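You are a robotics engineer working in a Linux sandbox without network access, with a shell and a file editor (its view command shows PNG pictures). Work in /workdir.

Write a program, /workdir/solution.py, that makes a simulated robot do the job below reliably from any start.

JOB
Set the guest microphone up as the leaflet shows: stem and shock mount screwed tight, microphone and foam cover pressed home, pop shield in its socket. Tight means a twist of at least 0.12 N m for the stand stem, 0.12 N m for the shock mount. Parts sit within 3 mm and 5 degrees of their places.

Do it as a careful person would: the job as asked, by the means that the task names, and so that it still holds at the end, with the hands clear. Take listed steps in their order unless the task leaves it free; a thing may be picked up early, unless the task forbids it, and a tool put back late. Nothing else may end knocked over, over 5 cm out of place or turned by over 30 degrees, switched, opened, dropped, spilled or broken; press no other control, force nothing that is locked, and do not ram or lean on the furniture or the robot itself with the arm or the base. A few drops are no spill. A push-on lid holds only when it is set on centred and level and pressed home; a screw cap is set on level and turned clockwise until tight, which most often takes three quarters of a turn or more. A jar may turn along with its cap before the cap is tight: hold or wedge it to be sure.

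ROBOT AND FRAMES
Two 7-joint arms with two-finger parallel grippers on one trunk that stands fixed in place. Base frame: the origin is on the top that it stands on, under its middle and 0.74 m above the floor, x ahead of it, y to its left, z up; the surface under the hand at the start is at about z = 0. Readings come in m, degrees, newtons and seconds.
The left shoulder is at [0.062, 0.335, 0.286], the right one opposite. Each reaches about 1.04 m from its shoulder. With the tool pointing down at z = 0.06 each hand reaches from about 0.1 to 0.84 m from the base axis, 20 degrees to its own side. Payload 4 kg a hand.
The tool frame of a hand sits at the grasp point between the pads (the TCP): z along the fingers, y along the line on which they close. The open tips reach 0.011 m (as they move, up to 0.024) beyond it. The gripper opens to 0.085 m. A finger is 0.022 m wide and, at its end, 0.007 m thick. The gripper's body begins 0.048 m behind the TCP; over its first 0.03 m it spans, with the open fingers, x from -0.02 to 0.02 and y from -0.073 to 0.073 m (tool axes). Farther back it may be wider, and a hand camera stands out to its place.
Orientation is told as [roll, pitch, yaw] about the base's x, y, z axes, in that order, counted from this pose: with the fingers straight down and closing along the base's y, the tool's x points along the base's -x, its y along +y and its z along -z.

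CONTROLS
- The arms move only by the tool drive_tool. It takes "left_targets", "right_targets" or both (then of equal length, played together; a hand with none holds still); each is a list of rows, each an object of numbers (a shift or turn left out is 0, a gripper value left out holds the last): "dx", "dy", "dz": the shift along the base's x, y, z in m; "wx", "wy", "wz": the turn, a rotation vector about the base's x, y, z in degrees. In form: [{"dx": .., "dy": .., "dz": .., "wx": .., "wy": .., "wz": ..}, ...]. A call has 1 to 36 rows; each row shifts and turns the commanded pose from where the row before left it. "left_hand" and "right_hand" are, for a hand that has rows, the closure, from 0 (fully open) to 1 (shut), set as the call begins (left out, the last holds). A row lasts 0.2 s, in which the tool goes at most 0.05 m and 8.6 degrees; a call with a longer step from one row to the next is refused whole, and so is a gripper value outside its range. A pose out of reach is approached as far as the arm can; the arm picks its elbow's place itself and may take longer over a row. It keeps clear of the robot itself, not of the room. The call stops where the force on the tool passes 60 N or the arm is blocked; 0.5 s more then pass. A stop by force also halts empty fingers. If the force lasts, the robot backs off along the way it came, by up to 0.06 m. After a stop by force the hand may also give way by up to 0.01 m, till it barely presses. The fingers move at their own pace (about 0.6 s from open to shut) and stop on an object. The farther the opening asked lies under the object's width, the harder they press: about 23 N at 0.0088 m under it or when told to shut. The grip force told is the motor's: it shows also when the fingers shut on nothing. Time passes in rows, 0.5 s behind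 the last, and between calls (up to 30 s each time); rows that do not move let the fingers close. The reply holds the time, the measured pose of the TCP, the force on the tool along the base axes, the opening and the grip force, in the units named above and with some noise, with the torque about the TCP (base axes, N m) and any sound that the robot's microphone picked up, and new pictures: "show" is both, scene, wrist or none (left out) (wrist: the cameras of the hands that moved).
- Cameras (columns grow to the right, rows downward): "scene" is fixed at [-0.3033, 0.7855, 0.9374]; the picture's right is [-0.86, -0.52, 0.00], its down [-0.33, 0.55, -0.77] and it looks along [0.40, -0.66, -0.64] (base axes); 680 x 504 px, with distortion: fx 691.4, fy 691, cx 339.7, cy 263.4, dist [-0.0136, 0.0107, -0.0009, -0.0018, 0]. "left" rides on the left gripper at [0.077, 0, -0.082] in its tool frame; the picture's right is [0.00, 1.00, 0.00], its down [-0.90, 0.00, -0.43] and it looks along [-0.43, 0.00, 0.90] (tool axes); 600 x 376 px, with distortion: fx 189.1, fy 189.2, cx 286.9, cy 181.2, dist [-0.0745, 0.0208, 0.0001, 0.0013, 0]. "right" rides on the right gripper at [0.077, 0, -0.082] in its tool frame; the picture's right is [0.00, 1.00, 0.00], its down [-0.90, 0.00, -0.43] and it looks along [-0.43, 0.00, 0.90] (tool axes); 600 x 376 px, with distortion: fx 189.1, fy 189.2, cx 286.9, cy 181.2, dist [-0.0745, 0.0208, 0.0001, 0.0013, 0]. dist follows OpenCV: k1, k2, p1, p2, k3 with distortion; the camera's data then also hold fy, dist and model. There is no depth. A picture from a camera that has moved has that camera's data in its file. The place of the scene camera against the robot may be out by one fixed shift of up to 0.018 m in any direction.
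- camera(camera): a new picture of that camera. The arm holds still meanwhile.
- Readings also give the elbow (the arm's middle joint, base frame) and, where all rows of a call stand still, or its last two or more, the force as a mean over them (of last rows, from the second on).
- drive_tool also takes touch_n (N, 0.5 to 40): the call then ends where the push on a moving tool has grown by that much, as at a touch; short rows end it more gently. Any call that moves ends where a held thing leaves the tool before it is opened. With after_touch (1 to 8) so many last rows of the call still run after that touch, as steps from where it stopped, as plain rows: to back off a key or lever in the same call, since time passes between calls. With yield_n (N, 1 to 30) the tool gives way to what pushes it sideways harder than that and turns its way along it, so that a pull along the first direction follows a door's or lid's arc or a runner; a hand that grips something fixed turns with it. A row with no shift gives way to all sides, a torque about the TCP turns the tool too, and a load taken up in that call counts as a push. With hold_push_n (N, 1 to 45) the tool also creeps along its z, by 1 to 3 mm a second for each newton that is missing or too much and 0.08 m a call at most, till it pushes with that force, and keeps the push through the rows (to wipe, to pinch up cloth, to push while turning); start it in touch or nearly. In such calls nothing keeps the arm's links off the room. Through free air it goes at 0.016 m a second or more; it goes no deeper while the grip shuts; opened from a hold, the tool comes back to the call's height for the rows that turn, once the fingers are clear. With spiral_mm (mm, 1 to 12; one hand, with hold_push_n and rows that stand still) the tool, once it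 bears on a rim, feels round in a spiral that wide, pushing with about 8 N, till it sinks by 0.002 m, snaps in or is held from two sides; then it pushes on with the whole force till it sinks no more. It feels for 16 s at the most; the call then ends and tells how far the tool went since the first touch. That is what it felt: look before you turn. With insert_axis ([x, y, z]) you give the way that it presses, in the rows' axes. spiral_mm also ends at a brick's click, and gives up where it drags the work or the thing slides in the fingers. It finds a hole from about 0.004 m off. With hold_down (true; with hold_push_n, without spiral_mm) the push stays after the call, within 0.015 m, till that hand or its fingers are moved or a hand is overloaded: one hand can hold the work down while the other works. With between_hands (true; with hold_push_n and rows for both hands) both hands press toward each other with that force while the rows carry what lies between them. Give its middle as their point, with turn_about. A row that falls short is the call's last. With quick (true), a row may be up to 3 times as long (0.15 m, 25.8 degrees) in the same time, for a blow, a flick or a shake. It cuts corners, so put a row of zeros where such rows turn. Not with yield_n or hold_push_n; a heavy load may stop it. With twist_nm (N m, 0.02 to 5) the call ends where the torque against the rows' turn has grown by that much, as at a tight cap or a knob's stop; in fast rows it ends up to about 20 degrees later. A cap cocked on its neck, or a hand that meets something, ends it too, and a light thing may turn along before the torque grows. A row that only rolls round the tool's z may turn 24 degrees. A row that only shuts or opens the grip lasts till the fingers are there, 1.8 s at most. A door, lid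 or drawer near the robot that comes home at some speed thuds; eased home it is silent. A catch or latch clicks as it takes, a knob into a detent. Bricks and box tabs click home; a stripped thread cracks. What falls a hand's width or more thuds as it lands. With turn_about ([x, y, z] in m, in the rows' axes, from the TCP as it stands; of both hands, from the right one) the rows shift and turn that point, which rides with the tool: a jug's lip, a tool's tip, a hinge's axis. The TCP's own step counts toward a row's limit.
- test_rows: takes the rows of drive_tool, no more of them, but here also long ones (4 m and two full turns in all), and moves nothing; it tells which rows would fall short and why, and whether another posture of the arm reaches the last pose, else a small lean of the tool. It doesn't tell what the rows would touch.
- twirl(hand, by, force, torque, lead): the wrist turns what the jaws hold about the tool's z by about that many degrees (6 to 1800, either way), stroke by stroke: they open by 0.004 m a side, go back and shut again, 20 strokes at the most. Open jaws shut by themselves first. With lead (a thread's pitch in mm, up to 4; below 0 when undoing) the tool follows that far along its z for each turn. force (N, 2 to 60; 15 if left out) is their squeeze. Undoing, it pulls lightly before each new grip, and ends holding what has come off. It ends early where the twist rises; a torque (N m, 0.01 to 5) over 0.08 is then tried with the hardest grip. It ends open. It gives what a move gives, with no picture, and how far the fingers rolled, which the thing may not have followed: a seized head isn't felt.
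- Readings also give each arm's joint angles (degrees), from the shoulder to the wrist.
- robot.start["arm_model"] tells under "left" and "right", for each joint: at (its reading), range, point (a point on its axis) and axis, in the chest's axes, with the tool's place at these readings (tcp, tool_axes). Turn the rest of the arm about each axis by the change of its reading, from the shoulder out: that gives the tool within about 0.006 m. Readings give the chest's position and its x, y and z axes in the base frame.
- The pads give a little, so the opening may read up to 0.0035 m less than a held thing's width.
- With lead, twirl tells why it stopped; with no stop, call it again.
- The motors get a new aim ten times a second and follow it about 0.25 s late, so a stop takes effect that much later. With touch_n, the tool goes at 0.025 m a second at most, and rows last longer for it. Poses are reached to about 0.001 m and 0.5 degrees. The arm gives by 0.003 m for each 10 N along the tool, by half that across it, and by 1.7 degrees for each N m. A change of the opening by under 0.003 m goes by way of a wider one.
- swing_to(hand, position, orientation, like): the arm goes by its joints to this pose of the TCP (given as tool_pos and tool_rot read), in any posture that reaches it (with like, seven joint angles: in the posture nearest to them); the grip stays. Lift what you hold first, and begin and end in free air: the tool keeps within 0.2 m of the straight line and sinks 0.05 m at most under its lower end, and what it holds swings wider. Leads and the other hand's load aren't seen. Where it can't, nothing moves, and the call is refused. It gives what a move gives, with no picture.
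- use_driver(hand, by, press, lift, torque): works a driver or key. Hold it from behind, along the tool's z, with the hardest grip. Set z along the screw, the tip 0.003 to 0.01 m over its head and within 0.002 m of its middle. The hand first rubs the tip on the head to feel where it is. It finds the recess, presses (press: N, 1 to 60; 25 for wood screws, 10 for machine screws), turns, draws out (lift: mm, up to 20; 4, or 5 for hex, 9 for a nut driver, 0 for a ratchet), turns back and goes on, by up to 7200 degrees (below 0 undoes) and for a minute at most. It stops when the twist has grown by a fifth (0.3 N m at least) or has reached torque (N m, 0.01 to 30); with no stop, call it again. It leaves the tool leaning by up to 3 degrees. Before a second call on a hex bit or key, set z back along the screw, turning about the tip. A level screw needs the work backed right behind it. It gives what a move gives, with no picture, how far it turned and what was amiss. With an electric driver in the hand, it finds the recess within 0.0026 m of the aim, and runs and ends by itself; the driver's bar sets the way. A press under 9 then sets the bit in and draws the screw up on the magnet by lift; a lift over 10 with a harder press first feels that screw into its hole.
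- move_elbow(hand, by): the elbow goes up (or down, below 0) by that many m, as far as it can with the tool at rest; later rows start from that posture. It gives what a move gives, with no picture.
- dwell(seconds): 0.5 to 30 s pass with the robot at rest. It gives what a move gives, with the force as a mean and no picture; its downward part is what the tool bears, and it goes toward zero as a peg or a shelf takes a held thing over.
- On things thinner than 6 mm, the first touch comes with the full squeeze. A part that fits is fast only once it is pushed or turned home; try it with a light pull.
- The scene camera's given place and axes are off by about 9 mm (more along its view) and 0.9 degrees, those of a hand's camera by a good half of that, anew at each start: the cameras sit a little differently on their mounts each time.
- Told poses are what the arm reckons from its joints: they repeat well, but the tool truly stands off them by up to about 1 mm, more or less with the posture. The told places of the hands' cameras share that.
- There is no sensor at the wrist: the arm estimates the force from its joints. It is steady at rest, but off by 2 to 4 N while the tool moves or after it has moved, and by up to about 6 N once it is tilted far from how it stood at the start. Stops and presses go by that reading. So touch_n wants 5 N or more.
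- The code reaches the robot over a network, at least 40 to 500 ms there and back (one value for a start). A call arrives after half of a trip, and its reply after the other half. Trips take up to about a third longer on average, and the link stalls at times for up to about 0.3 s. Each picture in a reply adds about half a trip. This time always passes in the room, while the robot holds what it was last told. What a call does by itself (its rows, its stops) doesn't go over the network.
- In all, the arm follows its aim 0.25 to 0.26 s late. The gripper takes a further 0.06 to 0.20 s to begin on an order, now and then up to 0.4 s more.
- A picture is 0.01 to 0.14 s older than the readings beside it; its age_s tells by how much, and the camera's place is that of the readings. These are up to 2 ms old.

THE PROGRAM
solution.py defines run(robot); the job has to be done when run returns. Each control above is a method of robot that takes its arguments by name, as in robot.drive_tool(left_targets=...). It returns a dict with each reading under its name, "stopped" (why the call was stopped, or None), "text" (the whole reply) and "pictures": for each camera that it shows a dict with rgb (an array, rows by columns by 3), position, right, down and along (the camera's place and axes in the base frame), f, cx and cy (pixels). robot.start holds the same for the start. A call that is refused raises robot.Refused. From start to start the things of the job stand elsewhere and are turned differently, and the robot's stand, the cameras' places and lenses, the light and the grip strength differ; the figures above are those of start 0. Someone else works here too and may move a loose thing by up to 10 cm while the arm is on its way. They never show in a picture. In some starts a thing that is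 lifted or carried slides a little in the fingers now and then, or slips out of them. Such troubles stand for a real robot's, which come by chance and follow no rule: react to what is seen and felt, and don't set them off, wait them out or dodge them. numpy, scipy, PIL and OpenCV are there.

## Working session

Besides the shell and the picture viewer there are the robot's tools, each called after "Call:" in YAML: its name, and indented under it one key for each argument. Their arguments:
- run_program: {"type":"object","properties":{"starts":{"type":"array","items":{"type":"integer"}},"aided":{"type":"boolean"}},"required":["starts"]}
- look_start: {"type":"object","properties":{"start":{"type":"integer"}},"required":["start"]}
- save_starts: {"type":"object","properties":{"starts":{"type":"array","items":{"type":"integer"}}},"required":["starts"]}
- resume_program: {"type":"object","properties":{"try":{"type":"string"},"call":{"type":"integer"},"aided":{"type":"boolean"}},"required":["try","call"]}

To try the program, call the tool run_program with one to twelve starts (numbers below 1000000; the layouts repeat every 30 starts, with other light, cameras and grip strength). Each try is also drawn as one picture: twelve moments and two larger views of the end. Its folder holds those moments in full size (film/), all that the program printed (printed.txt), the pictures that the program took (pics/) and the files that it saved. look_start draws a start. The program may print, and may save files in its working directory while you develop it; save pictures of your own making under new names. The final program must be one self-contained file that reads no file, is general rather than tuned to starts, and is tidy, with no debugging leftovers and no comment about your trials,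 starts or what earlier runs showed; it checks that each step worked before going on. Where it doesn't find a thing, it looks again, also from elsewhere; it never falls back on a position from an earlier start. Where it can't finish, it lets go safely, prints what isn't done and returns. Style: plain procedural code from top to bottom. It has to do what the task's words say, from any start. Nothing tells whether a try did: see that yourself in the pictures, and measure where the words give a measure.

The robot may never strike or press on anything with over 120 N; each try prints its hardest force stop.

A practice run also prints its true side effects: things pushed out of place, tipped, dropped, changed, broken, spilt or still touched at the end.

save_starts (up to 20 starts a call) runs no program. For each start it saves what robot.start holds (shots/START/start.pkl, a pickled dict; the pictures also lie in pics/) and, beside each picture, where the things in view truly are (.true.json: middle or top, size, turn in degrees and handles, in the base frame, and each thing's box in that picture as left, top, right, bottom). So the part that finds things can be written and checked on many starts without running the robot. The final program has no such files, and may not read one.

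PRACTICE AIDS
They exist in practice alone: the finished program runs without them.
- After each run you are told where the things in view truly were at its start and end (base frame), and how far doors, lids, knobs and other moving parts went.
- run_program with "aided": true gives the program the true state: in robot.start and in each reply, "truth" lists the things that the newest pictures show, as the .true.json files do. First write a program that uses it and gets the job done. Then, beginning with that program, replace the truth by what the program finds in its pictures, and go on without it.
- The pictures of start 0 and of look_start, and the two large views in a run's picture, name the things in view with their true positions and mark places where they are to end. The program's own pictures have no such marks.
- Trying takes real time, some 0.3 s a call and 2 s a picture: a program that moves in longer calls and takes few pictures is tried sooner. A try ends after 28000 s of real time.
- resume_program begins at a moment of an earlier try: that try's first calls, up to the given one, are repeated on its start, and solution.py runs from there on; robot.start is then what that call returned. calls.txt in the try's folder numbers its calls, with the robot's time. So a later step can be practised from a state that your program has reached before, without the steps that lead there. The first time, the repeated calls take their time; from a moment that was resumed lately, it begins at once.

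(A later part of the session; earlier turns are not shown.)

View /tmp/b.png

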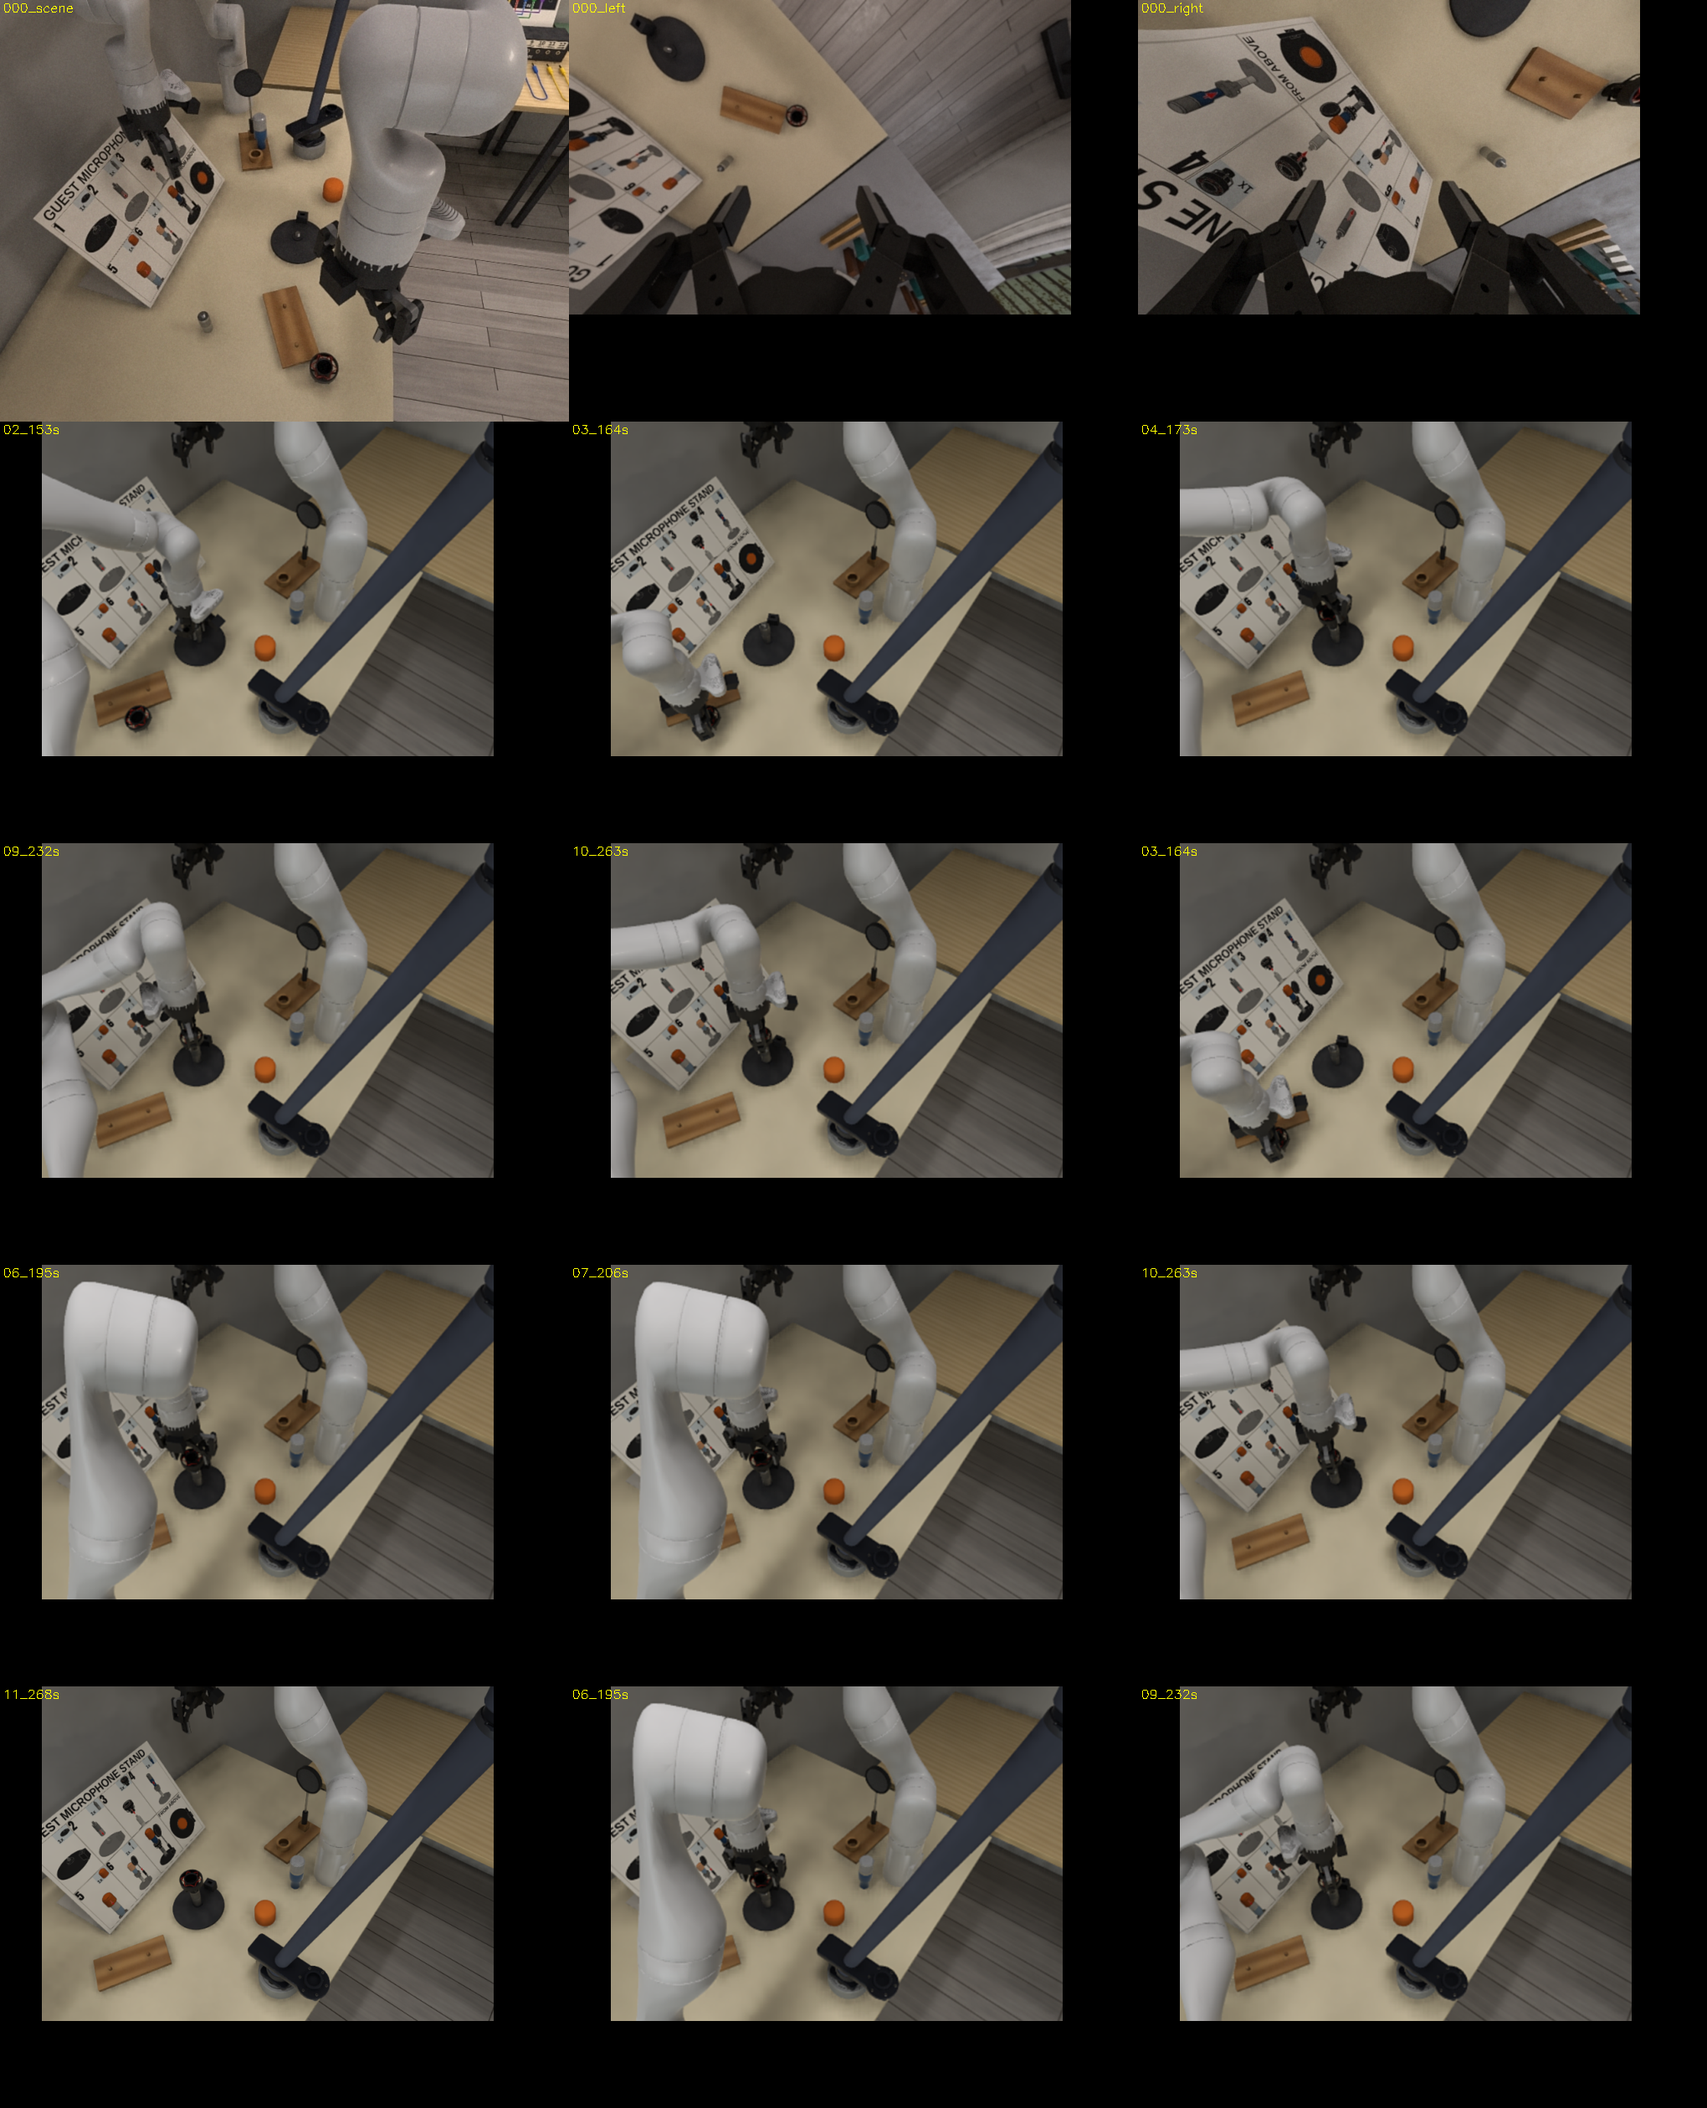

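```bash
mkdir -p /workdir/src; cd /workdir
cat > src/10_head.py <<'E'
"""Sets up the guest microphone: stem, shock mount, microphone, foam cover, pop shield.

A pose of a hand is [x, y, z, yaw, lean, roll] (m, degrees). With all angles zero the
fingers point down and close along y; a positive lean lifts the hand camera's side.
"""
import itertools
from types import SimpleNamespace

import cv2
import numpy as np
from scipy.optimize import least_squares
from scipy.spatial.distance import cdist
from scipy.spatial.transform import Rotation

SIDE = {"left": 1, "right": -1}
OTHER = {"left": "right", "right": "left"}
UP = np.array([0.0, 0.0, 1.0])
FINGERS_DOWN = np.diag([-1.0, 1.0, -1.0])
UPPER_ARM, FOREARM, WRIST_TO_TCP = 0.4207, 0.3143, 0.3095
WIDEST = 0.085


class Setback(Exception):
    """A step did not work out; the caller may try it another way."""
E
cat > src/20_geometry.py <<'E'
# ---------------------------------------------------------------- geometry


def wrap(degrees):
    return (degrees + 180.0) % 360.0 - 180.0


def unit(vector):
    return vector / np.linalg.norm(vector, axis=-1, keepdims=True)


def heading(degrees):
    return np.array([np.cos(np.radians(degrees)), np.sin(np.radians(degrees)), 0.0])


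def bearing(vector):
    return float(np.degrees(np.arctan2(vector[1], vector[0])))


def gap(a, b):
    """Distance of two points as seen from above."""
    return float(np.hypot(a[0] - b[0], a[1] - b[1]))


def spin(axis, degrees):
    """Rotation matrix about the x (0), y (1) or z (2) axis."""
    c, s = np.cos(np.radians(degrees)), np.sin(np.radians(degrees))
    i, j = (axis + 1) % 3, (axis + 2) % 3
    matrix = np.eye(3)
    matrix[i, i], matrix[i, j], matrix[j, i], matrix[j, j] = c, -s, s, c
    return matrix


def tool_axes(pose):
    return spin(2, pose[3]) @ spin(0, pose[5]) @ spin(1, pose[4]) @ FINGERS_DOWN


def pose_of(position, axes):
    yaw, roll, lean = Rotation.from_matrix(axes @ FINGERS_DOWN).as_euler("ZXY", degrees=True)
    return np.array([*position, yaw, lean, roll])


def raised(pose, by):
    return np.array(pose, float) + [0, 0, by, 0, 0, 0]


def chain(a, b, radius, end_radius=None):
    """Balls [x, y, z, r] along a rod from a to b."""
    end_radius = radius if end_radius is None else end_radius
    count = int(np.linalg.norm(np.subtract(b, a)) / (0.7 * min(radius, end_radius))) + 2
    return np.linspace([*a, radius], [*b, end_radius], count)


def placed(balls, position, axes):
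    return np.column_stack([balls[:, :3] @ axes.T + position, balls[:, 3]])


def room_between(balls, others):
    return float((cdist(balls[:, :3], others[:, :3]) - balls[:, 3:] - others[:, 3]).min())


# ---------------------------------------------------------------- the robot's body


def shoulder(hand):
    return np.array([0.06, 0.33 * SIDE[hand], 0.2858])


def posture(hand, pose):
    """Joint angles, elbow and wrist with the elbow up; None outside the joints' comfortable range."""
    axes = tool_axes(pose)
    wrist = pose[:3] - WRIST_TO_TCP * axes[:, 2]
    reach = wrist - shoulder(hand)
    span, out = np.linalg.norm(reach), np.hypot(reach[0], reach[1])
    if not 0.255 < span < 0.722 or out < 0.09:
        return None
    swing = bearing(reach)
    bend = np.degrees(np.arccos((span**2 - UPPER_ARM**2 - FOREARM**2) / (2 * UPPER_ARM * FOREARM)))
    lift = np.degrees(np.arctan2(out, reach[2])
                      - np.arccos((span**2 + UPPER_ARM**2 - FOREARM**2) / (2 * span * UPPER_ARM)))
    rest = (spin(2, swing) @ spin(1, lift + bend)).T @ axes @ spin(2, 180)
    twist, flex = bearing(rest[:, 2]), np.degrees(np.arccos(np.clip(rest[2, 2], -1, 1)))
    roll = bearing([-rest[2, 0], rest[2, 1]])
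    if abs(swing) > 160 or abs(twist) > 140 or not 12 < flex < 113 or abs(roll) > 165:
        return None
    side = SIDE[hand]
    joints = [-side * swing, lift, 0.0, bend, side * twist, flex, side * roll]
    elbow = shoulder(hand) + UPPER_ARM * (spin(2, swing) @ spin(1, lift))[:, 2]
    return SimpleNamespace(joints=joints, elbow=elbow, wrist=wrist)


def tip_reach(opening):
    """How far the finger tips stand beyond the TCP."""
    return np.sqrt(0.057**2 - (opening / 2 - 0.004) ** 2) - 0.0328


def hand_balls(opening):
    """The fingers, gripper body, camera and wrist as balls in the tool frame."""
    half, tip = opening / 2, tip_reach(opening)
    balls = [(0.077, 0, -0.092, 0.028), (0.045, 0, -0.115, 0.025)]
    balls += [(0.062, y, -0.155, 0.024) for y in (-0.028, 0, 0.028)]
    balls += [(0, 0, -0.092, 0.04)] + [(0, 0, z, 0.047) for z in np.arange(-0.13, -0.32, -0.035)]
    for s in (-1, 1):
        balls += [(x, s * (half + 0.0035), tip - back, 0.004)
                  for x in (-0.007, 0.007) for back in (0.004, 0.012, 0.02)]
        balls += [(0, s * (half + 0.007), tip - 0.032, 0.011), (0, s * (half + 0.012), tip - 0.048, 0.015),
                  (0, s * (0.044 + 0.12 * opening), -0.052, 0.019), (0, s * 0.04, -0.075, 0.022),
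                  (0, s * 0.015, -0.068, 0.02)]
    return np.array(balls)


def fixed_balls():
    """The mast with its bracket, and the two arms' columns."""
    parts = [chain([0, 0, 0.02], [0, 0, 0.04], 0.052), chain([0, 0, 0.05], [0, 0, 0.1], 0.03),
             chain([-0.1, 0, 0.103], [0.055, 0, 0.103], 0.03), chain([0, 0, 0.11], [-0.17, 0, 0.8], 0.025)]
    for hand in SIDE:
        foot = shoulder(hand) * [1, 1, 0]
        parts += [chain(foot, foot + 0.08 * UP, 0.048), chain(foot + 0.1 * UP, foot + 0.16 * UP, 0.048),
                  chain(foot + 0.2 * UP, shoulder(hand), 0.055, 0.068)]
    return np.vstack(parts)


def link_balls(hand, elbow, wrist):
    return np.vstack([chain(shoulder(hand), elbow, 0.062), chain(elbow, wrist, 0.056)])


def arm_balls(job, hand):
    """An arm as it stands now, hand included."""
    pose = where(job, hand)
    axes = tool_axes(pose)
    links = link_balls(hand, np.array(job.now[hand + "_elbow"]), pose[:3] - WRIST_TO_TCP * axes[:, 2])
    return np.vstack([links, placed(hand_balls(opening_of(job, hand)), pose[:3], axes)])
E
cat > src/30_motion.py <<'E'
# ---------------------------------------------------------------- moving


def where(job, hand):
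    axes = Rotation.from_euler("xyz", job.now[hand + "_tool_rot"], degrees=True).as_matrix()
    return pose_of(job.now[hand + "_tool_pos"], axes @ FINGERS_DOWN)


def opening_of(job, hand):
    return job.now[hand + "_opening"]


def closure_for(opening):
    return float(np.clip(1 - opening / WIDEST, 0, 1))


def command(job, control, **arguments):
    """Calls a control of the robot and keeps its readings."""
    try:
        reply = getattr(job.robot, control)(**arguments)
    except job.robot.Refused as refusal:
        raise Setback(f"{control} was refused: {refusal}") from refusal
    if "left_tool_pos" in reply:
        job.now = reply
    return reply


def rows_along(poses):
    rows = []
    for a, b in zip(poses, poses[1:]):
        turn = Rotation.from_matrix(tool_axes(b) @ tool_axes(a).T).as_rotvec(degrees=True)
        rows.append(dict(zip(("dx", "dy", "dz", "wx", "wy", "wz"), map(float, [*(b - a)[:3], *turn]))))
    return rows


def fell_short(reply):
    return any("out of reach" in key for key in reply)


def drive(job, hand, rows, opening=None, **options):
    """Plays rows for one hand, up to the first stop."""
    if opening is not None:
        options[hand + "_hand"] = closure_for(opening)
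    for first in range(0, len(rows), 36):
        reply = command(job, "drive_tool", **{hand + "_targets": rows[first:first + 36]}, **options)
        if reply["stopped"] or fell_short(reply):
            break
    return reply


def set_fingers(job, hand, opening):
    drive(job, hand, [{"dz": 0.0}] * 2, opening)
    return opening_of(job, hand)


def straight(start, goal, step=0.03):
    """Poses on the straight way, at most a row apart."""
    change = np.array(goal, float) - start
    change[3] = wrap(change[3])
    count = int(max(np.linalg.norm(change[:3]) / step, np.linalg.norm(change[3:]) / 6)) + 1
    return list(np.linspace(start, start + change, count + 1))


def follow(job, hand, poses):
    reply = drive(job, hand, rows_along(poses))
    if reply["stopped"] or fell_short(reply):
        raise Setback(f"the {hand} arm did not get through: {reply['stopped'] or 'out of reach'}")


def move(job, hand, goal, step=0.03):
    follow(job, hand, straight(where(job, hand), goal, step))


def settle(job, hand, goal):
    """Takes out what is left of the difference between the reading and the goal."""
    for _ in range(3):
        error = where(job, hand) - goal
        if np.linalg.norm(error[:3]) < 0.0003 and np.abs(wrap(error[3:])).max() < 0.25:
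            return
        move(job, hand, goal)


def raise_elbow(job, hand):
    """Brings the elbow back on top, which is the posture that all plans assume."""
    planned = posture(hand, where(job, hand))
    if planned and np.linalg.norm(planned.elbow - job.now[hand + "_elbow"]) > 0.06:
        command(job, "move_elbow", hand=hand, by=0.4)


def in_reach(job, hand, poses):
    """Asks the robot whether the arm can follow these poses from where it stands."""
    picks = np.unique(np.linspace(0, len(poses) - 1, 37).round().astype(int))
    rows = rows_along([poses[i] for i in picks])
    return "fall short" not in command(job, "test_rows", **{hand + "_targets": rows})["text"]


def room_at(hand, pose, body, obstacles):
    """Least room round the hand (balls in the tool frame) and the forearm; negative if out of reach."""
    arm = posture(hand, pose)
    if arm is None:
        return -1.0
    balls = np.vstack([placed(body, pose[:3], tool_axes(pose)), np.linspace([*arm.elbow, 0.06], [*arm.wrist, 0.056], 6)])
    return room_between(balls, obstacles)


def within_reach(hand, pose):
    """The pose, drawn toward the middle of the arm's range as far as it takes to be reached."""
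    out = (pose[:3] - shoulder(hand)) * [1, 1, 0]
    inward = -unit(out) if np.linalg.norm(out) > 0.4 else unit(out)
    for shift in np.arange(0, 0.2, 0.01):
        shifted = pose + [*(shift * inward), 0, 0, 0]
        if posture(hand, shifted):
            return shifted
    return None


def route(hand, start, goal, height, turn, tuck):
    """Poses up to a height, round the shoulder (drawn in by tuck on the way) and down to the goal."""
    ends = []
    for pose, yaw in ((start, start[3]), (goal, start[3] + turn)):
        out = pose[:3] - shoulder(hand)
        ends.append([bearing(out), np.hypot(out[0], out[1]), max(pose[2], height), yaw, pose[4], pose[5]])
    change = np.subtract(ends[1], ends[0])
    length = np.hypot(np.radians(change[0]) * max(ends[0][1], ends[1][1]), np.hypot(change[1], change[2]))
    count = int(max((length + 2 * abs(tuck)) / 0.03, np.linalg.norm(change[3:]) / 6)) + 1
    across = []
    for share in np.linspace(0, 1, count + 1):
        swing, out, z, yaw, lean, roll = ends[0] + share * change
        out -= tuck * np.sin(np.pi * share)
        across.append(np.array([*(shoulder(hand) + out * heading(swing))[:2], z, yaw, lean, roll]))
    rise = straight(start, across[0])[:-1] if across[0][2] > start[2] else []
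    sink = straight(across[-1], goal)[1:] if across[-1][2] > goal[2] else []
    poses = [start] + [within_reach(hand, pose) for pose in (rise + across + sink)[1:]]
    if any(pose is None for pose in poses):
        return None
    rolls = [arm.joints[6] for arm in (posture(hand, pose) for pose in poses) if arm]
    if np.abs(np.diff(rolls)).max(initial=0) > 60:
        return None
    return [start] + [step for a, b in zip(poses, poses[1:]) for step in straight(a, b, 0.04)[1:]]


def routes(hand, start, goal, body, obstacles):
    """Free routes to the goal, the low and short ones first."""
    if posture(hand, goal) is None:
        return
    turn = wrap(goal[3] - start[3])
    at_ends = [max(room_at(hand, pose, body, obstacles), 0) for pose in (start, goal)]
    for margin, tuck in itertools.product((0.035, 0.015), (0, 0.1, -0.1)):
        for height in np.arange(min(start[2], goal[2]), 0.53, 0.04):
            for winding in (turn, turn - np.copysign(360, turn)):
                poses = route(hand, start, goal, height, winding, tuck)
                if poses and all(room_at(hand, pose, body, obstacles) >= room_needed(pose, start, goal, at_ends, margin)
                                 for pose in poses[1:]):
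                    yield poses


def room_needed(pose, start, goal, at_ends, margin):
    """Near its ends a route may be as tight as they are."""
    allowed = [room - 0.003 + 0.25 * (gap(pose, end) + 0.001 * abs(wrap(pose[3] - end[3])))
               for room, end in zip(at_ends, (start, goal))]
    return max(min(margin, *allowed), -0.003)


def travel(job, hand, goal):
    """Takes the hand, and what it holds, to the goal by a free route."""
    goal = np.array(goal, float)
    body = hand_balls(opening_of(job, hand))
    if job.held[hand]:
        body = np.vstack([body, job.held[hand].balls])
    for parked in (False, True):
        if parked:
            park(job, OTHER[hand])
        obstacles = np.vstack([obstacle_balls(job), arm_balls(job, OTHER[hand])])
        for poses in itertools.islice(routes(hand, where(job, hand), goal, body, obstacles), 4):
            if in_reach(job, hand, poses):
                follow(job, hand, poses)
                raise_elbow(job, hand)
                return
    raise Setback(f"no free way for the {hand} hand")


def park(job, hand):
    """Turns an idle arm out of the other's way, keeping close to its own column."""
    side = SIDE[hand]
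    if side * bearing(where(job, hand)[:3] - shoulder(hand)) > 120:
        return
    for swing, out in ((-20, 0.14), (130, 0.14), (135, 0.28)):
        spot = shoulder(hand) + out * heading(side * swing)
        goal = np.array([spot[0], spot[1], 0.42, side * (swing + 90), 0, 0])
        obstacles = np.vstack([obstacle_balls(job), arm_balls(job, OTHER[hand])])
        poses = next(routes(hand, where(job, hand), goal, hand_balls(opening_of(job, hand)), obstacles), None)
        if poses is None:
            raise Setback(f"no free way to park the {hand} arm")
        follow(job, hand, poses)
        raise_elbow(job, hand)
E
cat > dev/build.py <<'E'
import sys,glob
parts=[open(f).read().rstrip('\n') for f in sorted(glob.glob('/workdir/src/*.py'))]
out='\n\n\n'.join(parts)+'\n'
if sys.argv[1]!='final':
    out+='\n\n'+open('/workdir/dev/hook.py').read()
    for f in sys.argv[2:]: out+='\n\n'+open('/workdir/dev/'+f).read()
    out+='\n\nrun=hooked(run)\n'
open('/workdir/solution.py','w').write(out); compile(out,'solution.py','exec'); print(len(out.split('\n')),'lines')
E
cat > dev/hook.py <<'E'
# ---- dev hook
import json,pickle,time as _time,traceback
TRUTH={}; LOG=[None]
def log(*a):
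    print(*[np.round(x,4).tolist() if isinstance(x,np.ndarray) else (round(float(x),4) if isinstance(x,(float,np.floating)) else x) for x in a],file=LOG[0],flush=True)
def tlog(*names):
    for n in names:
        t=TRUTH.get(FULL.get(n,n))
        if t: log('    TRUE',n,t['centre'],'yaw',t['yaw'],'tilt',t['tilt'],t['foot_top_z'])
FULL={'foot':'stand foot','stem':'stand stem','mount':'shock mount','mic':'guest microphone','foam':'foam cover','shield':'pop shield','leaflet':'microphone leaflet'}
class Spy:
    def __init__(s,r):
        s.r=r; s.start=r.start; s.Refused=r.Refused; s.n=0; s.cpu=_time.process_time(); s.pics=[]
        for t in r.start.get('truth',[]): TRUTH[t['name']]=t
    def __getattr__(s,name):
        def f(**k):
            s.n+=1; cpu=_time.process_time()-s.cpu
            d={}; h=k.get('hand')
            for a,v in k.items():
                if a.endswith('_targets'):
                    h=a[:-8]; d['rows']=(len(v),[round(sum(r.get(x,0) for r in v),4 if x[0]=='d' else 1) for x in ('dx','dy','dz','wx','wy','wz')])
                elif a!='hand': d[a]=np.round(v,3).tolist() if isinstance(v,(list,float)) else v
            try: r=getattr(s.r,name)(**k)
            except s.r.Refused as e:
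                log(s.n,name,d,'REFUSED',e); raise
            s.cpu=_time.process_time()
            for t in r.get('truth',[]): TRUTH[t['name']]=t
            c=f' cpu{cpu:.1f}' if cpu>0.5 else ''
            if name=='test_rows':
                if 'fall short' in r['text']: log(s.n,'test_rows',h,d,r['text'][-260:],c)
                return r
            if h is None or h+'_tool_pos' not in r: log(s.n,name,d,c); return r
            std={'stopped','text','time','truth','pictures','chest position','chest axes'}
            ex={a:v for a,v in r.items() if a not in std and not a.startswith('stopped in') and 'joints allow' not in a and not (a.split('_',1)[0] in ('left','right') and a.split('_',1)[-1] in ('tool_pos','tool_rot','contact_force','moment','opening','gripper_force','joint angles','elbow','mean force'))}
            log(f"{s.n} [{r['time']}]{c} {name[:5]} {h[0]} {str(d).replace(chr(39),'')} -> p{r[h+'_tool_pos']} r{r[h+'_tool_rot']} F{r[h+'_contact_force']} M{r[h+'_moment']} o{r[h+'_opening']} j{[round(x) for x in r[h+'_joint angles']]}".replace(', ',','),(r['stopped'] or '')[:150],ex or '')
            return r
        return f
def hooked(inner):
    def run(robot):
        LOG[0]=open('log.txt','w')
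        try: inner(Spy(robot))
        except Exception: log(traceback.format_exc()); print(traceback.format_exc()[-500:])
    return run
E
cat > dev/t1.py <<'E'
def cen(n): return np.array(TRUTH[FULL[n]]['centre'])
def stud():
    t=TRUTH['stand foot']; return np.array(t['centre'])*[1,1,0]-0.0025*heading(t['yaw'])
def obstacle_balls(job):
    B=[fixed_balls()]
    for n in ('stem','mount','mic','foam','shield'):
        if n in job.skip or FULL[n] not in TRUTH: continue
        t=TRUTH[FULL[n]]; r=t['size'][1]/2; c=cen(n); a,b=t['foot_top_z']
        B.append(chain([c[0],c[1],a+r],[c[0],c[1],max(b-r,a+r)],r))
    t=TRUTH['microphone leaflet']; c=cen('leaflet'); u=heading(t['yaw']); v=heading(t['yaw']+90)
    for s in np.linspace(-.21,.21,15): B.append(chain(c*[1,1,0]+s*u-0.09*v,c*[1,1,0]+s*u+0.09*v+0.26*UP,0.018))
    return np.vstack(B)
def newjob(robot):
    return SimpleNamespace(robot=robot,now=robot.start,held={'left':None,'right':None},skip=set())
def ready(job):
    for h in SIDE: p=where(job,h); move(job,h,[p[0],p[1],0.40,p[3],0,0])
    for h in sorted(SIDE,key=lambda h:-SIDE[h]*where(job,h)[1]):
        g=np.array([0.3,0.2*SIDE[h],0.4,0,0,0]); move(job,h,g)
    for h in SIDE:
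        g=np.array([0.3,0.2*SIDE[h],0.4,0,0,0]); command(job,'swing_to',hand=h,position=list(g[:3]),orientation=[0,0,0],like=[float(x) for x in posture(h,g).joints])
def snap(job,h,show='wrist'): return drive(job,h,[{'dz':0.0}],show=show)
def pick(job,h,n,z,yaw,w):
    set_fingers(job,h,w); c=cen(n); top=TRUTH[FULL[n]]['foot_top_z'][1]
    travel(job,h,[c[0],c[1],top+0.05,yaw,0,0]); snap(job,h); tlog(n); c=cen(n)
    g=np.array([c[0],c[1],z,yaw,0,0]); settle(job,h,raised(g,top+0.05-z)); move(job,h,g,0.015); settle(job,h,g); set_fingers(job,h,0)
    job.skip.add(n); r=TRUTH[FULL[n]]['size'][1]/2
    job.held[h]=SimpleNamespace(balls=chain([0,0,0],[0,0,max(0,z-r)],r))
    move(job,h,raised(g,0.04),0.01); snap(job,h); tlog(n)
def letgo(job,h,n,w,up=0.07):
    set_fingers(job,h,w); job.held[h]=None; job.skip.discard(n); move(job,h,raised(where(job,h),up)); snap(job,h); tlog(n,'foot')
def run(robot):
    job=newjob(robot); ready(job); park(job,'right'); h='left'
    for n,z,seat,w in (('stem',0.045,0.026,0.06),('mount',0.036,0.086,0.085)):
        pick(job,h,n,z,90,w); s=stud(); g=np.array([s[0],s[1],z+seat+0.03,90,0,0]); travel(job,h,g); settle(job,h,g); snap(job,h); tlog(n,'foot')
        drive(job,h,[{'dz':-0.003}]*10,touch_n=6); snap(job,h); tlog(n)
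        for k in range(3):
            r=command(job,'twirl',hand=h,by=1800,force=20,torque=0.2,lead=1.5); snap(job,h); tlog(n,'foot')
            if r['stopped']: break
        letgo(job,h,n,w); raise_elbow(job,h)
    park(job,'left'); h='right'
    pick(job,h,'mic',0.095,-90,0.07); s=stud(); g=np.array([s[0],s[1],0.095+0.134+0.015,-90,0,0]); travel(job,h,g); settle(job,h,g); snap(job,h,'both'); tlog('mic','mount')
    for k in range(10):
        drive(job,h,[{'dz':-0.005}]+[{'dz':0}]*3,show='wrist'); tlog('mic')
        if job.now['right_contact_force'][2]>15: break
E
python dev/build.py dev t1.py
```

```text
450 lines
```

Call:
run_program:
  starts: [25]
  aided: true

```text
start 25: the program ran to its end; ended at 343 s after 73 calls; force stops 0; side effects: none; picture: runs/011_start25/film.png
truly, at the start (base frame, m): stand foot middle [0.224, -0.04, 0.019], turned -6.0 degrees; pop shield middle [0.279, -0.351, 0.128], turned -124.0 degrees; stand stem middle [0.343, 0.333, 0.036], turned 146.0 degrees; shock mount middle [0.304, 0.166, 0.024], turned 135.0 degrees; guest microphone middle [0.371, -0.341, 0.058], turned 0.0 degrees; foam cover middle [0.257, -0.163, 0.027], turned -106.0 degrees; microphone leaflet middle [0.57, -0.119, 0.133], turned -90.0 degrees; peg board middle [0.245, 0.229, 0.011], turned -89.0 degrees; parts block middle [0.306, -0.309, 0.019], turned -124.0 degrees
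truly, at the end (base frame, m): stand foot middle [0.223, -0.039, 0.019], turned -7.0 degrees; pop shield middle [0.279, -0.351, 0.128], turned -124.0 degrees; stand stem middle [0.221, -0.039, 0.062], turned 145.0 degrees; shock mount middle [0.221, -0.039, 0.11], turned 134.0 degrees; guest microphone middle [0.371, -0.341, 0.058], turned 0.0 degrees; foam cover middle [0.257, -0.163, 0.027], turned -106.0 degrees
095,-90,0.07); s=stud(); g=np.array([s[0],s[1],0.095+0.134+0.015,-90,0,0]); travel(job,h,g); settle(job,h,g); snap(job,h,'both'); tlog('mic','mount')
    ~~~~^^^^^^^^^^^^^^^^^^^^^^^^^^^^
  File "solution.py", line 426, in pick
    travel(job,h,[c[0],c[1],top+0.05,yaw,0,0]); snap(job,h); tlog(n); c=cen(n)
    ~~~~~~^^^^^^^^^^^^^^^^^^^^^^^^^^^^^^^^^^^^
  File "solution.py", line 339, in travel
    raise Setback(f"no free way for the {hand} hand")
<run_path>.Setback: no free way for the right hand
```

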